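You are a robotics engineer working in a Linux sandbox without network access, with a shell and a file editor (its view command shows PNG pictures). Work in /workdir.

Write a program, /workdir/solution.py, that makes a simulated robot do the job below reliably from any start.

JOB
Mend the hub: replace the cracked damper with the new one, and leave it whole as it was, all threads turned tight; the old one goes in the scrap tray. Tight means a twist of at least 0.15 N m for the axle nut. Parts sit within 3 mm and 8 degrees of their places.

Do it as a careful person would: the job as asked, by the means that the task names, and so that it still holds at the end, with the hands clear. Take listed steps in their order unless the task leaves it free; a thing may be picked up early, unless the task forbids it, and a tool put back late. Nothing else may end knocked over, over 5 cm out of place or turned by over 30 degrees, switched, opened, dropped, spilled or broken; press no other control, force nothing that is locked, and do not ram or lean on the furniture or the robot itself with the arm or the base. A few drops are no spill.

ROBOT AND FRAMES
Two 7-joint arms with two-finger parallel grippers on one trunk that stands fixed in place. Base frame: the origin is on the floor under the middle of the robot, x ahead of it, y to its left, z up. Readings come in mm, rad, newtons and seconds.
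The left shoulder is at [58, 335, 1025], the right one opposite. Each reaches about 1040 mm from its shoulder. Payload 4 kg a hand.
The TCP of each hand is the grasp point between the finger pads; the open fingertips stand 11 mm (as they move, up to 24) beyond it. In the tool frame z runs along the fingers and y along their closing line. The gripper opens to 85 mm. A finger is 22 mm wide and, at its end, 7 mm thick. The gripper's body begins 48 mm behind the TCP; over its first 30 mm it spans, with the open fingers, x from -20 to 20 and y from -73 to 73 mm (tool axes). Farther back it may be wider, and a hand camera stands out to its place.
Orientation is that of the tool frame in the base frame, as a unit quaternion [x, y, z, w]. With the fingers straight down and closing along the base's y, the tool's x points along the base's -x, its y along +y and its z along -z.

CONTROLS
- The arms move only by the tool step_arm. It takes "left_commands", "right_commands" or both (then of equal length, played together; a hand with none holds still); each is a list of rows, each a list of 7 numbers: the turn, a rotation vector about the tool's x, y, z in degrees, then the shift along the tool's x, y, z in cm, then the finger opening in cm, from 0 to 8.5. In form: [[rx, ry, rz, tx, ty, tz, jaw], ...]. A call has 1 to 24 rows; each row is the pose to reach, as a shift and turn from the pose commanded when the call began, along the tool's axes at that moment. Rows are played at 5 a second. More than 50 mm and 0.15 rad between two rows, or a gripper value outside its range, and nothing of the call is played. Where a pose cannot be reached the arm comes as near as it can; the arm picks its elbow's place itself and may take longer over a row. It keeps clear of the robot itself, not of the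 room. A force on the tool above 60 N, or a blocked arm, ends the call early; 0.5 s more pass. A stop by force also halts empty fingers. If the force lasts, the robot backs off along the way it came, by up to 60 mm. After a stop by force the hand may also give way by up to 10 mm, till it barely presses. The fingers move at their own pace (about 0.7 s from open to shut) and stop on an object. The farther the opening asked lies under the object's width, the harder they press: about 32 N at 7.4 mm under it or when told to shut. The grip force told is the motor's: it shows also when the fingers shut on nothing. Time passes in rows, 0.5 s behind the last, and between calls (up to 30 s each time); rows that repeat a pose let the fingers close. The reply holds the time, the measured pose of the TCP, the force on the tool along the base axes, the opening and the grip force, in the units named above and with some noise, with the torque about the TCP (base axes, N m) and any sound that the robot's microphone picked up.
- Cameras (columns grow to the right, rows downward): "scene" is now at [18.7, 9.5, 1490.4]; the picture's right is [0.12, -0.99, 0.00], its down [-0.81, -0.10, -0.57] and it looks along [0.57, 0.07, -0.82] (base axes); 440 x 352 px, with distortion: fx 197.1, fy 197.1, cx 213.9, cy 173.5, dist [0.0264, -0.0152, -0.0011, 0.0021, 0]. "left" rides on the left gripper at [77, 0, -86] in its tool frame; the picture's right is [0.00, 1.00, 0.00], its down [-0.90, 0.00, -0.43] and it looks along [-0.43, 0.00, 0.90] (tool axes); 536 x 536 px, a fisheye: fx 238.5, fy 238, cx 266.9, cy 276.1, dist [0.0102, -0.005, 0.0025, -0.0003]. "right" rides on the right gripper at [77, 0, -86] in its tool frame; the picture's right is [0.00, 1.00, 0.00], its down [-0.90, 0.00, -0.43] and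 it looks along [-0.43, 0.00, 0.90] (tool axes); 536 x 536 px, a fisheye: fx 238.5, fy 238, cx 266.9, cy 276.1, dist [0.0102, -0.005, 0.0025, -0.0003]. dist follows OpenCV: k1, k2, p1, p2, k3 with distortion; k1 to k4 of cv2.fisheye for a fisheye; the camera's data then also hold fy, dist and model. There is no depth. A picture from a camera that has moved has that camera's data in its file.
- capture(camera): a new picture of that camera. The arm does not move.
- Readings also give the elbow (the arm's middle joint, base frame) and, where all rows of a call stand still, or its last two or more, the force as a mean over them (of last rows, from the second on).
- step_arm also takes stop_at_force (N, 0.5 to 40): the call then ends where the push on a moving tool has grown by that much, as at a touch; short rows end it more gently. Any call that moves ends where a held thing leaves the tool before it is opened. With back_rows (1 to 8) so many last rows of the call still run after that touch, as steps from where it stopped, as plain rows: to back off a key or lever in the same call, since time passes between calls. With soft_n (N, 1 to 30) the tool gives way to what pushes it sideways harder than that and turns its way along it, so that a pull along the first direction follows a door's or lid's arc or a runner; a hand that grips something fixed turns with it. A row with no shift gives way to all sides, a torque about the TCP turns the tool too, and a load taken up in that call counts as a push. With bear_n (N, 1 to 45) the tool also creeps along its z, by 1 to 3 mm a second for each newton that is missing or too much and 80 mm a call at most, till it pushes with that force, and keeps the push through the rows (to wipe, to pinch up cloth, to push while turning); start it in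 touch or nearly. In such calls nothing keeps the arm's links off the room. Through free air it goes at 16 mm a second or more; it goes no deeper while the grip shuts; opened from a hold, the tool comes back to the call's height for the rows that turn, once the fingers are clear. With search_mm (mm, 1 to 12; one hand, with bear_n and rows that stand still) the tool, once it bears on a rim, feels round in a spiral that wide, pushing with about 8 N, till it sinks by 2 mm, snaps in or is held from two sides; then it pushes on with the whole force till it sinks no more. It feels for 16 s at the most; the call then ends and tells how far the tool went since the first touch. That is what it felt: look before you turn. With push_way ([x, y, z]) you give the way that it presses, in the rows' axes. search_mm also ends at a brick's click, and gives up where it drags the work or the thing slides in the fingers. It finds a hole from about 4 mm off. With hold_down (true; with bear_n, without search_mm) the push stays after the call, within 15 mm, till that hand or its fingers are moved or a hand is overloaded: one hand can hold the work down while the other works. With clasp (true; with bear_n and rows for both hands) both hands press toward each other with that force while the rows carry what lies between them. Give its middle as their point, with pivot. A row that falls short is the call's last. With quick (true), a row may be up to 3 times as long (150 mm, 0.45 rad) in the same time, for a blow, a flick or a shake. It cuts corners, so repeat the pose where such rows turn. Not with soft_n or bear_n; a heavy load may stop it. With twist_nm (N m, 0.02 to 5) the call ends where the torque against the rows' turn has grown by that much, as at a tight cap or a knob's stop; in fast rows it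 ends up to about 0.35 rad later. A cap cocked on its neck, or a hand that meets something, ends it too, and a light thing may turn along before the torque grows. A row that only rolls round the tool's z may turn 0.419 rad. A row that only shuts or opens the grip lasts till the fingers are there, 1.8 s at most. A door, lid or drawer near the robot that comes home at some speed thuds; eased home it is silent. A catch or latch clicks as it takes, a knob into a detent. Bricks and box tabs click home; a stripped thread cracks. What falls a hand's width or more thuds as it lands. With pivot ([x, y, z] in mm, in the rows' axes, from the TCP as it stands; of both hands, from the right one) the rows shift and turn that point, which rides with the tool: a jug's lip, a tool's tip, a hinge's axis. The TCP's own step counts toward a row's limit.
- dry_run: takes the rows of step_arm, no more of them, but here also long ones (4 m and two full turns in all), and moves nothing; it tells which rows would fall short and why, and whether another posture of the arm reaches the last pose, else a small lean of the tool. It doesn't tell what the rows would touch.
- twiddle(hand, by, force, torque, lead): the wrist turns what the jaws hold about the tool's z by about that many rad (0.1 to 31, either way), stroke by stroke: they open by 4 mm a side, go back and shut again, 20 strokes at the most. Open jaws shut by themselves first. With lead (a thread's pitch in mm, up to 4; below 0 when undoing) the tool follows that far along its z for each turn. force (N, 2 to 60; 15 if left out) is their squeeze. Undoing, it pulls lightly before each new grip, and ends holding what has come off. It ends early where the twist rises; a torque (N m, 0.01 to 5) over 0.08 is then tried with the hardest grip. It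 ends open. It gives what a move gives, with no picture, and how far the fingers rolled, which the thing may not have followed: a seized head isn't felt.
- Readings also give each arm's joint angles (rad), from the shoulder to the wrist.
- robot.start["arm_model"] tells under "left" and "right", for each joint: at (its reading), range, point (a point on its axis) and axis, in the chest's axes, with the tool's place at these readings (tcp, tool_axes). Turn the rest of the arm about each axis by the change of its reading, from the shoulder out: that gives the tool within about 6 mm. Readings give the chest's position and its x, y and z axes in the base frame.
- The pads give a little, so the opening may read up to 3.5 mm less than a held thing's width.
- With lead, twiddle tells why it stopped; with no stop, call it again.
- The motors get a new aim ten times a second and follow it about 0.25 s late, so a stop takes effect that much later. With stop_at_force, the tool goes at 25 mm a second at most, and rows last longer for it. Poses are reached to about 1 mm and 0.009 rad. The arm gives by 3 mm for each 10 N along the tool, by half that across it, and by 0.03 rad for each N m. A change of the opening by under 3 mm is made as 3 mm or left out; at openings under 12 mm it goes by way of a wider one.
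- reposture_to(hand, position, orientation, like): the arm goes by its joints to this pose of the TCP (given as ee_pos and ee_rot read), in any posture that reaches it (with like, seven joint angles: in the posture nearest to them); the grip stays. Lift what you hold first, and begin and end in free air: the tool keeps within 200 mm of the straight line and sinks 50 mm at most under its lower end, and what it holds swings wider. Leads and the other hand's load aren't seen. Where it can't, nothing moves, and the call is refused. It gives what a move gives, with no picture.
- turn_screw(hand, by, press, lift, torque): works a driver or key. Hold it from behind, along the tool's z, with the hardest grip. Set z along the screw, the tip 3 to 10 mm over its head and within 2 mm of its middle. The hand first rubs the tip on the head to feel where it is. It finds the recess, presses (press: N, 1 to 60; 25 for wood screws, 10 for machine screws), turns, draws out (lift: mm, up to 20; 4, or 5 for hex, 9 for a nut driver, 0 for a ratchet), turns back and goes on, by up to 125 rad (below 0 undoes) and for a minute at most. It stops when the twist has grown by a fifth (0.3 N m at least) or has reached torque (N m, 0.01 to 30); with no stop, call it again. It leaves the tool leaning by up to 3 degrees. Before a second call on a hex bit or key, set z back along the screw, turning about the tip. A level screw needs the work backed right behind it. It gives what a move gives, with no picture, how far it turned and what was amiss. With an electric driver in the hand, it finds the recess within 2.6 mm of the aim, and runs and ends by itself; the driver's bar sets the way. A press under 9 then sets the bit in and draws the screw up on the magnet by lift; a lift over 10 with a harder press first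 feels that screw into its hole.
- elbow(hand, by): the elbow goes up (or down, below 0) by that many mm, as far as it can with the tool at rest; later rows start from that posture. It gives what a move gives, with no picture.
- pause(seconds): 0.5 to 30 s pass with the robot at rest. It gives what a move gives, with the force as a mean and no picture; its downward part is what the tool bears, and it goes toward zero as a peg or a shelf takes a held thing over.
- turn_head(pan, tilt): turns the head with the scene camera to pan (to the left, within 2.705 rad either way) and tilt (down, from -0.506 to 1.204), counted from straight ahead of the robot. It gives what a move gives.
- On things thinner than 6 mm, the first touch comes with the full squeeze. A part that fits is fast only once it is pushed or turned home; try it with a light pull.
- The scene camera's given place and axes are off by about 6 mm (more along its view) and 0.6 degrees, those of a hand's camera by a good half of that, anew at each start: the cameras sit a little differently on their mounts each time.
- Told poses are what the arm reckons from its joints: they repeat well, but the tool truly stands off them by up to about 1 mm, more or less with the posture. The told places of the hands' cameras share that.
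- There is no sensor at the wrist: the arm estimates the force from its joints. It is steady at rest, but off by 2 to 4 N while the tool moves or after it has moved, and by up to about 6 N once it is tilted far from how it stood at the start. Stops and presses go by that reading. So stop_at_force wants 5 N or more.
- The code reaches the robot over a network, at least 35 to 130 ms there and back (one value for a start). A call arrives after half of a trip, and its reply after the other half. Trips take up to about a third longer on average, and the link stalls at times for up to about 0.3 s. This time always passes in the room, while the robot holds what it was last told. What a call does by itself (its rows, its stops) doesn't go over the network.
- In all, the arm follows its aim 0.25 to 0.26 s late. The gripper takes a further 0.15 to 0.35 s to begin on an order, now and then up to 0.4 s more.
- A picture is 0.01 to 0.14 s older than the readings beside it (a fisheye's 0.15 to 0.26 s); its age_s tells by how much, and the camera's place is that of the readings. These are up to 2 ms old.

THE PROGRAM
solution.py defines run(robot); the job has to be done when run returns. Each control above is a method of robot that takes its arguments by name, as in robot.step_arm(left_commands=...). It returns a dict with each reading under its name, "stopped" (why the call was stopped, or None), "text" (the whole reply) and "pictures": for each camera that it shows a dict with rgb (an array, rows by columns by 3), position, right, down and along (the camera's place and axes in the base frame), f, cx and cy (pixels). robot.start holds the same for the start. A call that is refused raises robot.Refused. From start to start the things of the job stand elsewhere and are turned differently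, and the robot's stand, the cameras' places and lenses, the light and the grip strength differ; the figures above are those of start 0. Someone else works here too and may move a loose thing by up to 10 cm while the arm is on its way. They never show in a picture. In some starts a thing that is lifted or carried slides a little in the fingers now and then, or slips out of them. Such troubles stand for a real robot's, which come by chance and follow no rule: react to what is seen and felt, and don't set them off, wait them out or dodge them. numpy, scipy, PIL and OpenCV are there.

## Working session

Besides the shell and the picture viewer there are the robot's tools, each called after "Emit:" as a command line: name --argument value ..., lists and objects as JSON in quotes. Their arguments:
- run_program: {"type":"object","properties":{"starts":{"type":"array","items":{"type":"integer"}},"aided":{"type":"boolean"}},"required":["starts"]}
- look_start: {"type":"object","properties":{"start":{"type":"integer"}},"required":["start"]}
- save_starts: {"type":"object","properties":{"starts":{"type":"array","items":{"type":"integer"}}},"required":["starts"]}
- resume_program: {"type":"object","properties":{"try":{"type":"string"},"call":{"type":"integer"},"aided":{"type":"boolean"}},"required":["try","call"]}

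Start 0 reads:
clock: 0.0
left_ee_pos: [407.6, 213.3, 1123.2]
left_ee_rot: [0.001, 1.0, 0.0, 0.001]
left_force: [0.0, 0.0, 0.0]
left_wrist_torque: [0.0, 0.0, 0.0]
left_gripper_width: 85.3
left_grip_force: 0.0
left_joint angles: [-0.29, 0.185, -0.75, 1.459, 0.126, 1.546, 2.686]
left_elbow: [128.3, 358.1, 1439.1]
right_ee_pos: [356.6, -120.3, 1151.4]
right_ee_rot: [0.0, 1.0, 0.0, 0.0]
right_force: [0.0, 0.0, 0.0]
right_wrist_torque: [0.0, 0.0, 0.0]
right_gripper_width: 85.3
right_grip_force: 0.0
right_joint angles: [0.597, 0.119, -0.017, 1.395, 0.003, 1.628, 2.527]
right_elbow: [104.1, -307.1, 1443.0]
chest position: [-0.2, 0.1, 1024.9]
chest axes: [[1.0, -0.0002, 0.0], [0.0002, 1.0, 0.0], [0.0, 0.0, 1.0]]
head pan, tilt: [0.126, 0.962]
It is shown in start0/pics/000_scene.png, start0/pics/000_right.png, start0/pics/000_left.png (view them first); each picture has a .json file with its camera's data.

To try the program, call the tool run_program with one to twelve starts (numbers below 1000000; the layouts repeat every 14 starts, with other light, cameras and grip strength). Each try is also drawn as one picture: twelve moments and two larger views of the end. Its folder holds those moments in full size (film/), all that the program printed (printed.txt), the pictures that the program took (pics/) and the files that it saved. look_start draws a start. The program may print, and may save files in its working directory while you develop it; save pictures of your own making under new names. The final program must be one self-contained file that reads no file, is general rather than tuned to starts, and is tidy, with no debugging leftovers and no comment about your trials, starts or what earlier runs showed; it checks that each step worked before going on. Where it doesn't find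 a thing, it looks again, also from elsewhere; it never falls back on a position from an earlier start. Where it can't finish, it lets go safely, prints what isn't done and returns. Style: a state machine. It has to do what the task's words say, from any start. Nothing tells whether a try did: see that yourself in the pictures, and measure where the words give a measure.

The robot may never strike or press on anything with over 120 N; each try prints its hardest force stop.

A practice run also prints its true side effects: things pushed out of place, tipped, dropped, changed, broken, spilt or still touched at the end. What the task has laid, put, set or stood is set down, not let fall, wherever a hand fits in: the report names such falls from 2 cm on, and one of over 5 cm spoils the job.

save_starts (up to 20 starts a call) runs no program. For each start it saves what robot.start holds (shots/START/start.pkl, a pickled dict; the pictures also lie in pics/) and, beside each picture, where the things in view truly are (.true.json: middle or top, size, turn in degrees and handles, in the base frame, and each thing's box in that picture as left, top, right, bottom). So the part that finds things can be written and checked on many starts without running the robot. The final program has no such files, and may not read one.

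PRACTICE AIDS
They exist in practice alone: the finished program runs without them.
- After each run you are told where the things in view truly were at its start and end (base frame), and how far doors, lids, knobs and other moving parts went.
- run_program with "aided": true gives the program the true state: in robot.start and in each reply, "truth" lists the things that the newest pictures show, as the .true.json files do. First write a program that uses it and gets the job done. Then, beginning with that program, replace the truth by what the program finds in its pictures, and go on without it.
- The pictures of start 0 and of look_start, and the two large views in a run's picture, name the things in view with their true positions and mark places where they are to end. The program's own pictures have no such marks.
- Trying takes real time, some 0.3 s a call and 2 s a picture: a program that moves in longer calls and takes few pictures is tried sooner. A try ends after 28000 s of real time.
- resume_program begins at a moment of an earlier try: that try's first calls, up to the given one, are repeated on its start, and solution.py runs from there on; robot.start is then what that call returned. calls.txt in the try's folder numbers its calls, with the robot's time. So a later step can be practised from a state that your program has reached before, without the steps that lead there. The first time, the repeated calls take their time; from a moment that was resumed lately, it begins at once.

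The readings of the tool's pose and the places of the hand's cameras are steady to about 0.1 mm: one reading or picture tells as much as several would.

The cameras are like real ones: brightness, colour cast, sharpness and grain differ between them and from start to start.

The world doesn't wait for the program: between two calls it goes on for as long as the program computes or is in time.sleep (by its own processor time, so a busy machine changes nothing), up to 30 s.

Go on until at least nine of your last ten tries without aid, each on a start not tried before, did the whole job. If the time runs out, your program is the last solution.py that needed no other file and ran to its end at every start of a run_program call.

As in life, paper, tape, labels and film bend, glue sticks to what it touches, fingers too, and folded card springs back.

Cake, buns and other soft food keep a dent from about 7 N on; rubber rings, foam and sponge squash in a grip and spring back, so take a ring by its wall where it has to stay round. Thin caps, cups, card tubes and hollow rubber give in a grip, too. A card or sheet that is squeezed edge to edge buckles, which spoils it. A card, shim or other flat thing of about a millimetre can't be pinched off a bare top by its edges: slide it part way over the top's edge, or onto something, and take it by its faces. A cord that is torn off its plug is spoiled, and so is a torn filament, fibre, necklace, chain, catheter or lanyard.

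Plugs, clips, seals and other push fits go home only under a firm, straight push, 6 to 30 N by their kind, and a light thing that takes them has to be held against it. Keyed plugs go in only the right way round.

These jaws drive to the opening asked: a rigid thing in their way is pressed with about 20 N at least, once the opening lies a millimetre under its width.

```bash
cd /workdir; ls -laR . | head -50; cat start0/pics/*.json; nproc; free -g; python3 -V; pip list 2>/dev/null
```

```text
.:
total 16
drwxr-xr-x  4 agent agent 4096 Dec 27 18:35 .
drwxr-xr-x 22 root  root  4096 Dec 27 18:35 ..
drwxr-xr-x  2 agent agent 4096 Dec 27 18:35 pics
drwxr-xr-x  3 agent agent 4096 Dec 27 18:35 start0

./pics:
total 8
drwxr-xr-x 2 agent agent 4096 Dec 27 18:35 .
drwxr-xr-x 4 agent agent 4096 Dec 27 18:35 ..

./start0:
total 12
drwxr-xr-x 3 agent agent 4096 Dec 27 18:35 .
drwxr-xr-x 4 agent agent 4096 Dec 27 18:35 ..
drwxr-xr-x 2 agent agent 4096 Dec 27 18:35 pics

./start0/pics:
total 868
drwxr-xr-x 2 agent agent   4096 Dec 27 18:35 .
drwxr-xr-x 3 agent agent   4096 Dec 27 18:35 ..
-rw-r--r-- 1 agent agent    267 Jan  1  1970 000_left.json
-rw-r--r-- 1 agent agent 327973 Jan  1  1970 000_left.png
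-rw-r--r-- 1 agent agent    272 Jan  1  1970 000_right.json
-rw-r--r-- 1 agent agent 338464 Jan  1  1970 000_right.png
-rw-r--r-- 1 agent agent    272 Jan  1  1970 000_scene.json
-rw-r--r-- 1 agent agent 193298 Jan  1  1970 000_scene.png
{"position": [331.1, 212.7, 1209.3], "right": [0.0007, 1.0, 0.0002], "down": [0.9024, -0.0007, 0.4311], "along": [0.4311, -0.0, -0.9024], "f": 238.5, "cx": 266.9, "cy": 276.1, "fy": 238.0, "dist": [0.0102, -0.005, 0.0025, -0.0003], "model": "fisheye", "age_s": 0.199}{"position": [280.0, -120.1, 1237.1], "right": [-0.0007, 1.0, -0.0005], "down": [0.9024, 0.0007, 0.4309], "along": [0.4309, -0.0002, -0.9024], "f": 238.5, "cx": 266.9, "cy": 276.1, "fy": 238.0, "dist": [0.0102, -0.005, 0.0025, -0.0003], "model": "fisheye", "age_s": 0.209}{"position": [18.7, 9.5, 1490.4], "right": [0.1249, -0.9922, 0.0], "down": [-0.8139, -0.1024, -0.5719], "along": [0.5674, 0.0714, -0.8203], "f": 197.1, "cx": 213.9, "cy": 173.5, "fy": 197.1, "dist": [0.0264, -0.0152, -0.0011, 0.0021, 0], "model": "radial", "age_s": 0.029}2
               total        used        free      shared  buff/cache   available
Mem:               3           0           3           0           0           3
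Swap:              0           0           0
Python 3.13.15
```

View /workdir/start0/pics/000_scene.png

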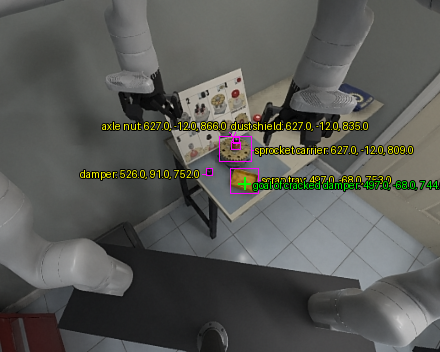

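View /workdir/start0/pics/000_right.png

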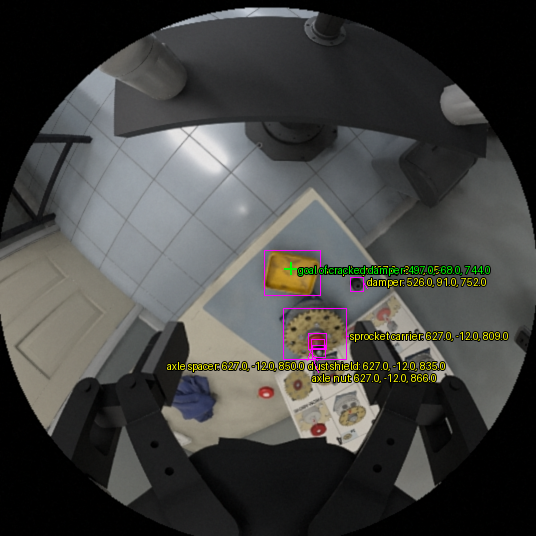

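View /workdir/start0/pics/000_left.png

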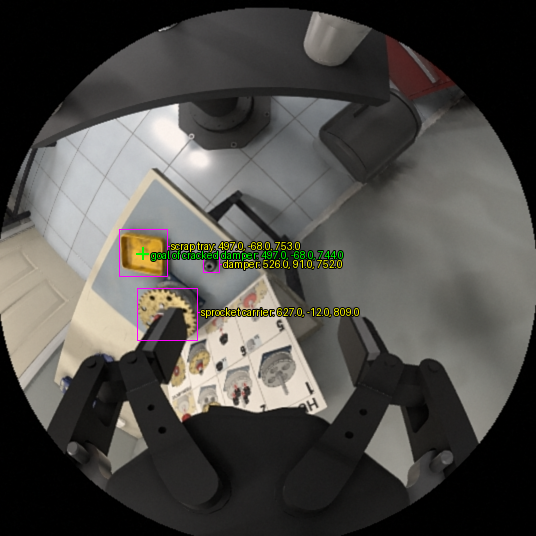

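Emit:
save_starts --starts '[0,1,2,3,4,5,6,7,8,9,10,11,12,13]'

```text
shots/0: start.pkl, pics/000_scene.true.json, pics/000_right.true.json, pics/000_left.true.json
shots/1: start.pkl, pics/000_scene.true.json, pics/000_right.true.json, pics/000_left.true.json
shots/2: start.pkl, pics/000_scene.true.json, pics/000_right.true.json, pics/000_left.true.json
shots/3: start.pkl, pics/000_scene.true.json, pics/000_right.true.json, pics/000_left.true.json
shots/4: start.pkl, pics/000_scene.true.json, pics/000_right.true.json, pics/000_left.true.json
shots/5: start.pkl, pics/000_scene.true.json, pics/000_right.true.json, pics/000_left.true.json
shots/6: start.pkl, pics/000_scene.true.json, pics/000_right.true.json, pics/000_left.true.json
shots/7: start.pkl, pics/000_scene.true.json, pics/000_right.true.json, pics/000_left.true.json
shots/8: start.pkl, pics/000_scene.true.json, pics/000_right.true.json, pics/000_left.true.json
shots/9: start.pkl, pics/000_scene.true.json, pics/000_right.true.json, pics/000_left.true.json
shots/10: start.pkl, pics/000_scene.true.json, pics/000_right.true.json, pics/000_left.true.json
shots/11: start.pkl, pics/000_scene.true.json, pics/000_right.true.json, pics/000_left.true.json
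shots/12: start.pkl, pics/000_scene.true.json, pics/000_right.true.json, pics/000_left.true.json
shots/13: start.pkl, pics/000_scene.true.json, pics/000_right.true.json, pics/000_left.true.json
```

Emit:
look_start --start 1

```text
clock: 0.0
left_ee_pos: [390.6, 242.6, 1141.4]
left_ee_rot: [-0.001, 1.0, 0.0, -0.001]
left_force: [0.0, 0.0, 0.0]
left_wrist_torque: [0.0, 0.0, 0.0]
left_gripper_width: 85.1
left_grip_force: 0.1
left_joint angles: [0.093, 0.073, -0.178, 1.48, 0.012, 1.592, 2.871]
left_elbow: [90.0, 333.0, 1445.0]
right_ee_pos: [430.4, -161.7, 1103.0]
right_ee_rot: [0.0, 1.0, 0.0, 0.0]
right_force: [0.0, 0.0, 0.0]
right_wrist_torque: [0.0, 0.0, 0.0]
right_gripper_width: 85.1
right_grip_force: 0.0
right_joint angles: [-0.087, 0.293, -0.709, 1.401, 0.19, 1.515, 2.531]
right_elbow: [176.9, -347.1, 1429.1]
chest position: [0.0, -0.1, 1025.1]
chest axes: [[1.0, -0.0002, 0.0], [0.0002, 1.0, 0.0], [0.0, 0.0, 1.0]]
head pan, tilt: [-0.236, 0.991]
pictures: runs/002_start1/pics/000_scene.png, runs/002_start1/pics/000_right.png, runs/002_start1/pics/000_left.png
```

```bash
cd /workdir; ls shots/0 shots/0/pics; cat shots/0/pics/*.true.json; python3 -c "
import pickle
d=pickle.load(open('shots/0/start.pkl','rb'))
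for k,v in d.items():
    if k=='pictures':
        for kk,vv in v.items(): print(kk,{a:(b if a!='rgb' else b.shape) for a,b in vv.items()})
    else: print(k,repr(v))
"; python3 -c "import cv2,scipy,numpy,PIL;print(cv2.__version__,scipy.__version__,numpy.__version__)"; python3 -c "import matplotlib"; python3 -c "import mujoco"
```

```text
shots/0:
pics
start.pkl

shots/0/pics:
000_left.json
000_left.png
000_left.true.json
000_right.json
000_right.png
000_right.true.json
000_scene.json
000_scene.png
000_scene.true.json
{"time_s": 0.0, "things": [{"name": "damper", "centre": [526.0, 91.0, 752.0], "size": [28.0, 28.0, 24.0], "yaw": -132.0, "tilt": 0, "foot_top_z": [740.0, 764.0], "box": [203, 257, 219, 272]}, {"name": "sprocket carrier", "centre": [627.0, -12.0, 809.0], "size": [142.0, 142.0, 42.0], "yaw": -45.0, "tilt": 0, "foot_top_z": [788.0, 830.0], "box": [137, 288, 197, 340]}, {"name": "dust shield", "centre": [627.0, -12.0, 835.0], "size": [40.0, 40.0, 10.0], "yaw": -45.0, "tilt": 0, "foot_top_z": [830.0, 840.0]}, {"name": "axle spacer", "centre": [627.0, -12.0, 850.0], "size": [23.0, 23.0, 19.0], "yaw": -45.0, "tilt": 0, "foot_top_z": [840.0, 859.0]}, {"name": "axle nut", "centre": [627.0, -12.0, 866.0], "size": [26.0, 26.0, 13.0], "yaw": -45.0, "tilt": 0, "foot_top_z": [859.0, 872.0]}, {"name": "scrap tray", "top": [497.0, -68.0, 744.0], "size": [100.0, 74.0], "yaw": 79.0}, {"name": "scrap tray", "centre": [497.0, -68.0, 753.0], "size": [110.0, 85.0, 26.0], "yaw": 79.0, "tilt": 0, "foot_top_z": [740.0, 766.0], "box": [119, 229, 167, 276]}]}{"time_s": 0.0, "things": [{"name": "damper", "centre": [526.0, 91.0, 752.0], "size": [28.0, 28.0, 24.0], "yaw": -132.0, "tilt": 0, "foot_top_z": [740.0, 764.0], "box": [350, 277, 363, 291]}, {"name": "sprocket carrier", "centre":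 [627.0, -12.0, 809.0], "size": [142.0, 142.0, 42.0], "yaw": -45.0, "tilt": 0, "foot_top_z": [788.0, 830.0], "box": [283, 308, 346, 359]}, {"name": "dust shield", "centre": [627.0, -12.0, 835.0], "size": [40.0, 40.0, 10.0], "yaw": -45.0, "tilt": 0, "foot_top_z": [830.0, 840.0], "box": [308, 333, 326, 349]}, {"name": "axle spacer", "centre": [627.0, -12.0, 850.0], "size": [23.0, 23.0, 19.0], "yaw": -45.0, "tilt": 0, "foot_top_z": [840.0, 859.0], "box": [311, 339, 324, 348]}, {"name": "axle nut", "centre": [627.0, -12.0, 866.0], "size": [26.0, 26.0, 13.0], "yaw": -45.0, "tilt": 0, "foot_top_z": [859.0, 872.0], "box": [312, 345, 325, 357]}, {"name": "scrap tray", "top": [497.0, -68.0, 744.0], "size": [100.0, 74.0], "yaw": 79.0}, {"name": "scrap tray", "centre": [497.0, -68.0, 753.0], "size": [110.0, 85.0, 26.0], "yaw": 79.0, "tilt": 0, "foot_top_z": [740.0, 766.0], "box": [264, 250, 320, 295]}]}{"time_s": 0.0, "things": [{"name": "damper", "centre": [526.0, 91.0, 752.0], "size": [28.0, 28.0, 24.0], "yaw": -132.0, "tilt": 0, "foot_top_z": [740.0, 764.0], "box": [206, 168, 212, 175]}, {"name": "sprocket carrier", "centre": [627.0, -12.0, 809.0], "size": [142.0, 142.0, 42.0], "yaw": -45.0, "tilt": 0, "foot_top_z": [788.0, 830.0], "box": [219, 136, 251, 161]}, {"name": "dust shield", "centre": [627.0, -12.0, 835.0], "size": [40.0, 40.0, 10.0], "yaw": -45.0, "tilt": 0, "foot_top_z": [830.0, 840.0], "box": [231, 142, 240, 149]}, {"name": "axle spacer", "centre": [627.0, -12.0, 850.0], "size": [23.0, 23.0, 19.0], "yaw": -45.0, "tilt": 0, "foot_top_z": [840.0, 859.0]}, {"name": "axle nut", "centre": [627.0, -12.0, 866.0], "size": [26.0, 26.0, 13.0], "yaw": -45.0, "tilt": 0, "foot_top_z": [859.0, 872.0], "box": [233, 137, 239, 143]}, {"name": "scrap tray", "top": [497.0, -68.0, 744.0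], "size": [100.0, 74.0], "yaw": 79.0}, {"name": "scrap tray", "centre": [497.0, -68.0, 753.0], "size": [110.0, 85.0, 26.0], "yaw": 79.0, "tilt": 0, "foot_top_z": [740.0, 766.0], "box": [230, 168, 258, 193]}]}stopped None
text 'clock: 0.0\nleft_ee_pos: [407.6, 213.3, 1123.2]\nleft_ee_rot: [0.001, 1.0, 0.0, 0.001]\nleft_force: [0.0, 0.0, 0.0]\nleft_wrist_torque: [0.0, 0.0, 0.0]\nleft_gripper_width: 85.3\nleft_grip_force: 0.0\nleft_joint angles: [-0.29, 0.185, -0.75, 1.459, 0.126, 1.546, 2.686]\nleft_elbow: [128.3, 358.1, 1439.1]\nright_ee_pos: [356.6, -120.3, 1151.4]\nright_ee_rot: [0.0, 1.0, 0.0, 0.0]\nright_force: [0.0, 0.0, 0.0]\nright_wrist_torque: [0.0, 0.0, 0.0]\nright_gripper_width: 85.3\nright_grip_force: 0.0\nright_joint angles: [0.597, 0.119, -0.017, 1.395, 0.003, 1.628, 2.527]\nright_elbow: [104.1, -307.1, 1443.0]\nchest position: [-0.2, 0.1, 1024.9]\nchest axes: [[1.0, -0.0002, 0.0], [0.0002, 1.0, 0.0], [0.0, 0.0, 1.0]]\nhead pan, tilt: [0.126, 0.962]'
clock 0.0
left_ee_pos [407.6, 213.3, 1123.2]
left_ee_rot [0.001, 1.0, 0.0, 0.001]
left_force [0.0, 0.0, 0.0]
left_wrist_torque [0.0, 0.0, 0.0]
left_gripper_width 85.3
left_grip_force 0.0
left_joint angles [-0.29, 0.185, -0.75, 1.459, 0.126, 1.546, 2.686]
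left_elbow [128.3, 358.1, 1439.1]
right_ee_pos [356.6, -120.3, 1151.4]
right_ee_rot [0.0, 1.0, 0.0, 0.0]
right_force [0.0, 0.0, 0.0]
right_wrist_torque [0.0, 0.0, 0.0]
right_gripper_width 85.3
right_grip_force 0.0
right_joint angles [0.597, 0.119, -0.017, 1.395, 0.003, 1.628, 2.527]
right_elbow [104.1, -307.1, 1443.0]
chest position [-0.2, 0.1, 1024.9]
chest axes [[1.0, -0.0002, 0.0], [0.0002, 1.0, 0.0], [0.0, 0.0, 1.0]]
head pan, tilt [0.126, 0.962]
scene {'position': array([  18.7,    9.5, 1490.4]), 'right': array([ 0.1249, -0.9922,  0.    ]), 'down': array([-0.8139, -0.1024, -0.5719]), 'along': array([ 0.5674,  0.0714, -0.8203]), 'f': 197.1, 'cx': 213.9, 'cy': 173.5, 'fy': 197.1, 'dist': array([ 0.0264, -0.0152, -0.0011,  0.0021,  0.    ]), 'model': 'radial', 'age_s': 0.029, 'rgb': (352, 440, 3)}
right {'position': array([ 280. , -120.1, 1237.1]), 'right': array([-7.e-04,  1.e+00, -5.e-04]), 'down': array([9.024e-01, 7.000e-04, 4.309e-01]), 'along': array([ 4.309e-01, -2.000e-04, -9.024e-01]), 'f': 238.5, 'cx': 266.9, 'cy': 276.1, 'fy': 238.0, 'dist': array([ 0.0102, -0.005 ,  0.0025, -0.0003]), 'model': 'fisheye', 'age_s': 0.209, 'rgb': (536, 536, 3)}
left {'position': array([ 331.1,  212.7, 1209.3]), 'right': array([7.e-04, 1.e+00, 2.e-04]), 'down': array([ 9.024e-01, -7.000e-04,  4.311e-01]), 'along': array([ 0.4311, -0.    , -0.9024]), 'f': 238.5, 'cx': 266.9, 'cy': 276.1, 'fy': 238.0, 'dist': array([ 0.0102, -0.005 ,  0.0025, -0.0003]), 'model': 'fisheye', 'age_s': 0.199, 'rgb': (536, 536, 3)}
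arm_model {'left': {'at': [-0.28885, 0.18431, -0.74997, 1.45944, 0.12584, 1.54549, 2.68693], 'range': [[-3.05433, 3.05433], [-2.19911, 2.19911], [-3.05433, 3.05433], [0.03491, 2.53073], [-3.05433, 3.05433], [-2.04204, 2.04204], [-3.05433, 3.05433]], 'point': [[60.0, 330.0, -128.4], [58.5, 335.2, 0.0], [93.6, 352.2, 206.8], [127.8, 357.5, 414.4], [312.2, 260.2, 410.2], [407.2, 213.4, 407.7], [407.3, 213.3, 240.2]], 'axis': [[0.0, 0.0, -1.0], [-0.2849, 0.9586, 0.0], [0.1757, 0.0522, 0.9831], [0.4338, 0.8923, -0.1249], [0.8978, -0.4398, -0.024], [0.4399, 0.898, 0.0006], [0.0014, 0.0, -1.0]], 'slides': [False, False, False, False, False, False, False], 'tcp': [407.5, 213.3, 98.2], 'tool_axes': [[-1.0, 0.0008, -0.0014], [0.0008, 1.0, 0.0], [0.0014, 0.0, -1.0]]}, 'right': {'at': [0.59673, 0.11781, -0.01815, 1.39452, 0.00279, 1.62857, 2.52724], 'range': [[-3.05433, 3.05433], [-2.19911, 2.19911], [-3.05433, 3.05433], [0.03491, 2.53073], [-3.05433, 3.05433], [-2.04204, 2.04204], [-3.05433, 3.05433]], 'point': [[60.0, -330.0, -128.4], [63.0, -334.4, 0.0], [87.1, -325.8, 208.9], [103.8, -306.7, 417.9], [270.2, -181.5, 430.0], [356.5, -120.4, 436.2], [356.5, -120.3, 268.8]], 'axis': [[0.0, 0.0, 1.0], [-0.5619, 0.8272, 0.0], [-0.0972, -0.0661, -0.9931], [-0.5767, 0.8169, 0.0021], [-0.8156, -0.5757, -0.0584], [-0.5766, 0.817, -0.0007], [-0.0009, 0.0002, 1.0]], 'slides': [False, False, False, False, False, False, False], 'tcp': [356.6, -120.3, 126.7], 'tool_axes': [[-1.0, -0.0003, -0.0009], [-0.0003, 1.0, -0.0002], [0.0009, -0.0002, -1.0]]}}
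4.12.0 1.16.1 2.3.5Traceback (most recent call last):
  File "<string>", line 1, in <module>
    import matplotlib
ModuleNotFoundError: No module named 'matplotlib'
```

View /workdir/runs/002_start1/pics/000_right.png

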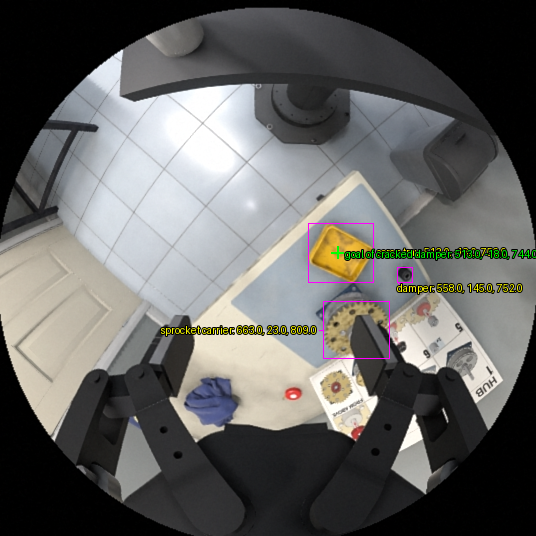

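```bash
cd /workdir; mkdir -p dev; cat > dev/tab.py <<'E'
import json,pickle,glob,numpy as np
from PIL import Image
ims=[];sc=[]
for s in range(14):
    th={}
    for c in ['scene','left','right']:
        for t in json.load(open(f'shots/{s}/pics/000_{c}.true.json'))['things']:
            if 'centre' in t: th[t['name']]=t
    d=pickle.load(open(f'shots/{s}/start.pkl','rb'))
    print(s,' | '.join(f"{k} {v['centre']} {v['yaw']} {v['size']}" for k,v in th.items()))
    print('   ',d['left_ee_pos'],d['right_ee_pos'],d['chest position'],d['head pan, tilt'])
    ims.append(d['pictures']['right']['rgb']); sc.append(d['pictures']['scene']['rgb'])
ims+= [ims[0]*0]*2; sc+=[sc[0]*0]*2
Image.fromarray(np.vstack([np.hstack(ims[i*4:i*4+4]) for i in range(4)])).save('dev/m_right.png')
Image.fromarray(np.vstack([np.hstack(sc[i*4:i*4+4]) for i in range(4)])).save('dev/m_scene.png')
E
python3 dev/tab.py
```

```text
0 damper [526.0, 91.0, 752.0] -132.0 [28.0, 28.0, 24.0] | sprocket carrier [627.0, -12.0, 809.0] -45.0 [142.0, 142.0, 42.0] | dust shield [627.0, -12.0, 835.0] -45.0 [40.0, 40.0, 10.0] | axle spacer [627.0, -12.0, 850.0] -45.0 [23.0, 23.0, 19.0] | axle nut [627.0, -12.0, 866.0] -45.0 [26.0, 26.0, 13.0] | scrap tray [497.0, -68.0, 753.0] 79.0 [110.0, 85.0, 26.0]
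    [407.6, 213.3, 1123.2] [356.6, -120.3, 1151.4] [-0.2, 0.1, 1024.9] [0.126, 0.962]
1 damper [558.0, 145.0, 752.0] -80.0 [28.0, 28.0, 24.0] | sprocket carrier [663.0, 23.0, 809.0] -45.0 [142.0, 142.0, 42.0] | dust shield [663.0, 23.0, 835.0] -45.0 [40.0, 40.0, 10.0] | axle nut [663.0, 23.0, 866.0] -45.0 [26.0, 26.0, 13.0] | scrap tray [513.0, -18.0, 753.0] 65.0 [110.0, 85.0, 26.0]
    [390.6, 242.6, 1141.4] [430.4, -161.7, 1103.0] [0.0, -0.1, 1025.1] [-0.236, 0.991]
2 damper [600.0, -24.0, 752.0] 86.0 [28.0, 28.0, 24.0] | sprocket carrier [663.0, 94.0, 809.0] -45.0 [142.0, 142.0, 42.0] | dust shield [663.0, 94.0, 835.0] -45.0 [40.0, 40.0, 10.0] | axle spacer [663.0, 94.0, 850.0] -45.0 [23.0, 23.0, 19.0] | axle nut [663.0, 94.0, 866.0] -45.0 [26.0, 26.0, 13.0] | scrap tray [516.0, 58.0, 753.0] 133.0 [110.0, 85.0, 26.0]
    [414.7, 199.4, 1086.3] [434.1, -151.4, 1099.0] [0.1, 0.0, 1024.8] [0.234, 0.916]
3 damper [689.0, 7.0, 752.0] -107.0 [28.0, 28.0, 24.0] | sprocket carrier [663.0, 165.0, 809.0] -45.0 [142.0, 142.0, 42.0] | dust shield [663.0, 165.0, 835.0] -45.0 [40.0, 40.0, 10.0] | axle spacer [663.0, 165.0, 850.0] -45.0 [23.0, 23.0, 19.0] | axle nut [663.0, 165.0, 866.0] -45.0 [26.0, 26.0, 13.0] | scrap tray [533.0, 93.0, 753.0] -5.0 [110.0, 85.0, 26.0]
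    [444.5, 313.0, 1097.9] [449.8, -96.6, 1105.3] [0.1, 0.0, 1024.7] [0.145, 0.885]
4 damper [500.0, -110.0, 752.0] -64.0 [28.0, 28.0, 24.0] | sprocket carrier [592.0, -48.0, 809.0] -45.0 [142.0, 142.0, 42.0] | dust shield [592.0, -48.0, 835.0] -45.0 [40.0, 40.0, 10.0] | axle nut [592.0, -48.0, 866.0] -45.0 [26.0, 26.0, 13.0] | scrap tray [455.0, -6.0, 753.0] 45.0 [110.0, 85.0, 26.0] | leaflet [740.0, 84.0, 873.0] -46.0 [420.0, 193.0, 265.0]
    [442.6, 125.0, 1080.0] [391.2, -241.8, 1137.3] [-0.1, 0.0, 1024.8] [-0.194, 0.881]
5 damper [520.0, -24.0, 752.0] 35.0 [28.0, 28.0, 24.0] | sprocket carrier [627.0, -83.0, 809.0] -45.0 [142.0, 142.0, 42.0] | dust shield [627.0, -83.0, 835.0] -45.0 [40.0, 40.0, 10.0] | axle nut [627.0, -83.0, 866.0] -45.0 [26.0, 26.0, 13.0]
    [367.0, 83.5, 1135.2] [368.6, -275.6, 1150.9] [-0.0, -0.0, 1024.7] [-0.141, 0.813]
6 damper [518.0, -68.0, 752.0] -170.0 [28.0, 28.0, 24.0] | sprocket carrier [663.0, -48.0, 809.0] -45.0 [142.0, 142.0, 42.0] | dust shield [663.0, -48.0, 835.0] -45.0 [40.0, 40.0, 10.0] | axle spacer [663.0, -48.0, 850.0] -45.0 [23.0, 23.0, 19.0] | axle nut [663.0, -48.0, 866.0] -45.0 [26.0, 26.0, 13.0] | scrap tray [579.0, 50.0, 753.0] -171.0 [110.0, 85.0, 26.0] | leaflet [808.0, 98.0, 873.0] -45.0 [420.0, 193.0, 265.0]
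    [438.4, 138.7, 1073.5] [424.0, -178.2, 1147.5] [-0.2, 0.0, 1025.0] [-0.236, 0.969]
7 damper [576.0, -25.0, 752.0] -105.0 [28.0, 28.0, 24.0] | sprocket carrier [698.0, -83.0, 809.0] -45.0 [142.0, 142.0, 42.0] | dust shield [698.0, -83.0, 835.0] -45.0 [40.0, 40.0, 10.0] | axle spacer [698.0, -83.0, 850.0] -45.0 [23.0, 23.0, 19.0] | axle nut [698.0, -83.0, 866.0] -45.0 [26.0, 26.0, 13.0] | scrap tray [615.0, -217.0, 753.0] -4.0 [110.0, 85.0, 26.0]
    [436.6, 144.8, 1133.6] [411.4, -204.8, 1133.7] [0.2, 0.1, 1024.9] [-0.035, 0.796]
8 damper [680.0, -176.0, 752.0] 65.0 [28.0, 28.0, 24.0] | sprocket carrier [592.0, -48.0, 809.0] -45.0 [142.0, 142.0, 42.0] | dust shield [592.0, -48.0, 835.0] -45.0 [40.0, 40.0, 10.0] | axle spacer [592.0, -48.0, 850.0] -45.0 [23.0, 23.0, 19.0] | axle nut [592.0, -48.0, 866.0] -45.0 [26.0, 26.0, 13.0] | scrap tray [463.0, -108.0, 753.0] 166.0 [110.0, 85.0, 26.0]
    [365.3, 90.5, 1147.7] [477.5, -258.6, 1068.2] [-0.0, -0.1, 1024.8] [0.082, 0.99]
9 damper [571.0, -177.0, 752.0] -154.0 [28.0, 28.0, 24.0] | sprocket carrier [627.0, -12.0, 809.0] -45.0 [142.0, 142.0, 42.0] | dust shield [627.0, -12.0, 835.0] -45.0 [40.0, 40.0, 10.0] | axle spacer [627.0, -12.0, 850.0] -45.0 [23.0, 23.0, 19.0] | axle nut [627.0, -12.0, 866.0] -45.0 [26.0, 26.0, 13.0] | scrap tray [486.0, -82.0, 753.0] -9.0 [110.0, 85.0, 26.0] | leaflet [784.0, 122.0, 873.0] -45.0 [420.0, 193.0, 265.0]
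    [446.7, 107.9, 1120.1] [408.3, -210.7, 1164.6] [-0.1, -0.1, 1024.8] [-0.093, 0.846]
10 damper [636.0, -190.0, 752.0] -27.0 [28.0, 28.0, 24.0] | sprocket carrier [627.0, -12.0, 809.0] -45.0 [142.0, 142.0, 42.0] | dust shield [627.0, -12.0, 835.0] -45.0 [40.0, 40.0, 10.0] | axle spacer [627.0, -12.0, 850.0] -45.0 [23.0, 23.0, 19.0] | axle nut [627.0, -12.0, 866.0] -45.0 [26.0, 26.0, 13.0] | scrap tray [543.0, 74.0, 753.0] 24.0 [110.0, 85.0, 26.0]
    [441.6, 129.6, 1121.1] [420.9, -185.3, 1087.2] [-0.1, -0.0, 1024.8] [0.091, 0.941]
11 damper [468.0, 411.0, 752.0] 50.0 [28.0, 28.0, 24.0] | sprocket carrier [452.0, 585.0, 809.0] 0.0 [142.0, 142.0, 42.0] | dust shield [452.0, 585.0, 835.0] 0.0 [40.0, 40.0, 10.0] | axle spacer [452.0, 585.0, 850.0] 0.0 [23.0, 23.0, 19.0] | axle nut [452.0, 585.0, 866.0] 0.0 [26.0, 26.0, 13.0] | scrap tray [326.0, 495.0, 753.0] 15.0 [110.0, 85.0, 26.0] | leaflet [473.0, 794.0, 873.0] 0.0 [420.0, 193.0, 265.0]
    [361.4, 522.4, 1150.4] [375.1, 29.6, 1115.6] [0.0, -0.0, 1024.9] [1.021, 0.759]
12 damper [504.0, -54.0, 752.0] 29.0 [28.0, 28.0, 24.0] | sprocket carrier [592.0, 94.0, 809.0] -45.0 [142.0, 142.0, 42.0] | dust shield [592.0, 94.0, 835.0] -45.0 [40.0, 40.0, 10.0] | axle spacer [592.0, 94.0, 850.0] -45.0 [23.0, 23.0, 19.0] | axle nut [592.0, 94.0, 866.0] -45.0 [26.0, 26.0, 13.0] | scrap tray [423.0, 50.0, 753.0] 26.0 [110.0, 85.0, 26.0]
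    [397.4, 231.3, 1129.3] [434.2, -151.8, 1056.4] [-0.1, -0.2, 1024.8] [-0.145, 0.965]
13 damper [487.0, -214.0, 752.0] 45.0 [28.0, 28.0, 24.0] | sprocket carrier [556.0, -12.0, 809.0] -45.0 [142.0, 142.0, 42.0] | dust shield [556.0, -12.0, 835.0] -45.0 [40.0, 40.0, 10.0] | axle spacer [556.0, -12.0, 850.0] -45.0 [23.0, 23.0, 19.0] | axle nut [556.0, -12.0, 866.0] -45.0 [26.0, 26.0, 13.0] | leaflet [698.0, 117.0, 873.0] -43.0 [420.0, 193.0, 265.0] | scrap tray [400.0, -19.0, 753.0] 121.0 [110.0, 85.0, 26.0]
    [432.8, 154.2, 1088.7] [404.3, -218.5, 1147.7] [0.1, 0.0, 1024.7] [-0.279, 0.979]
```

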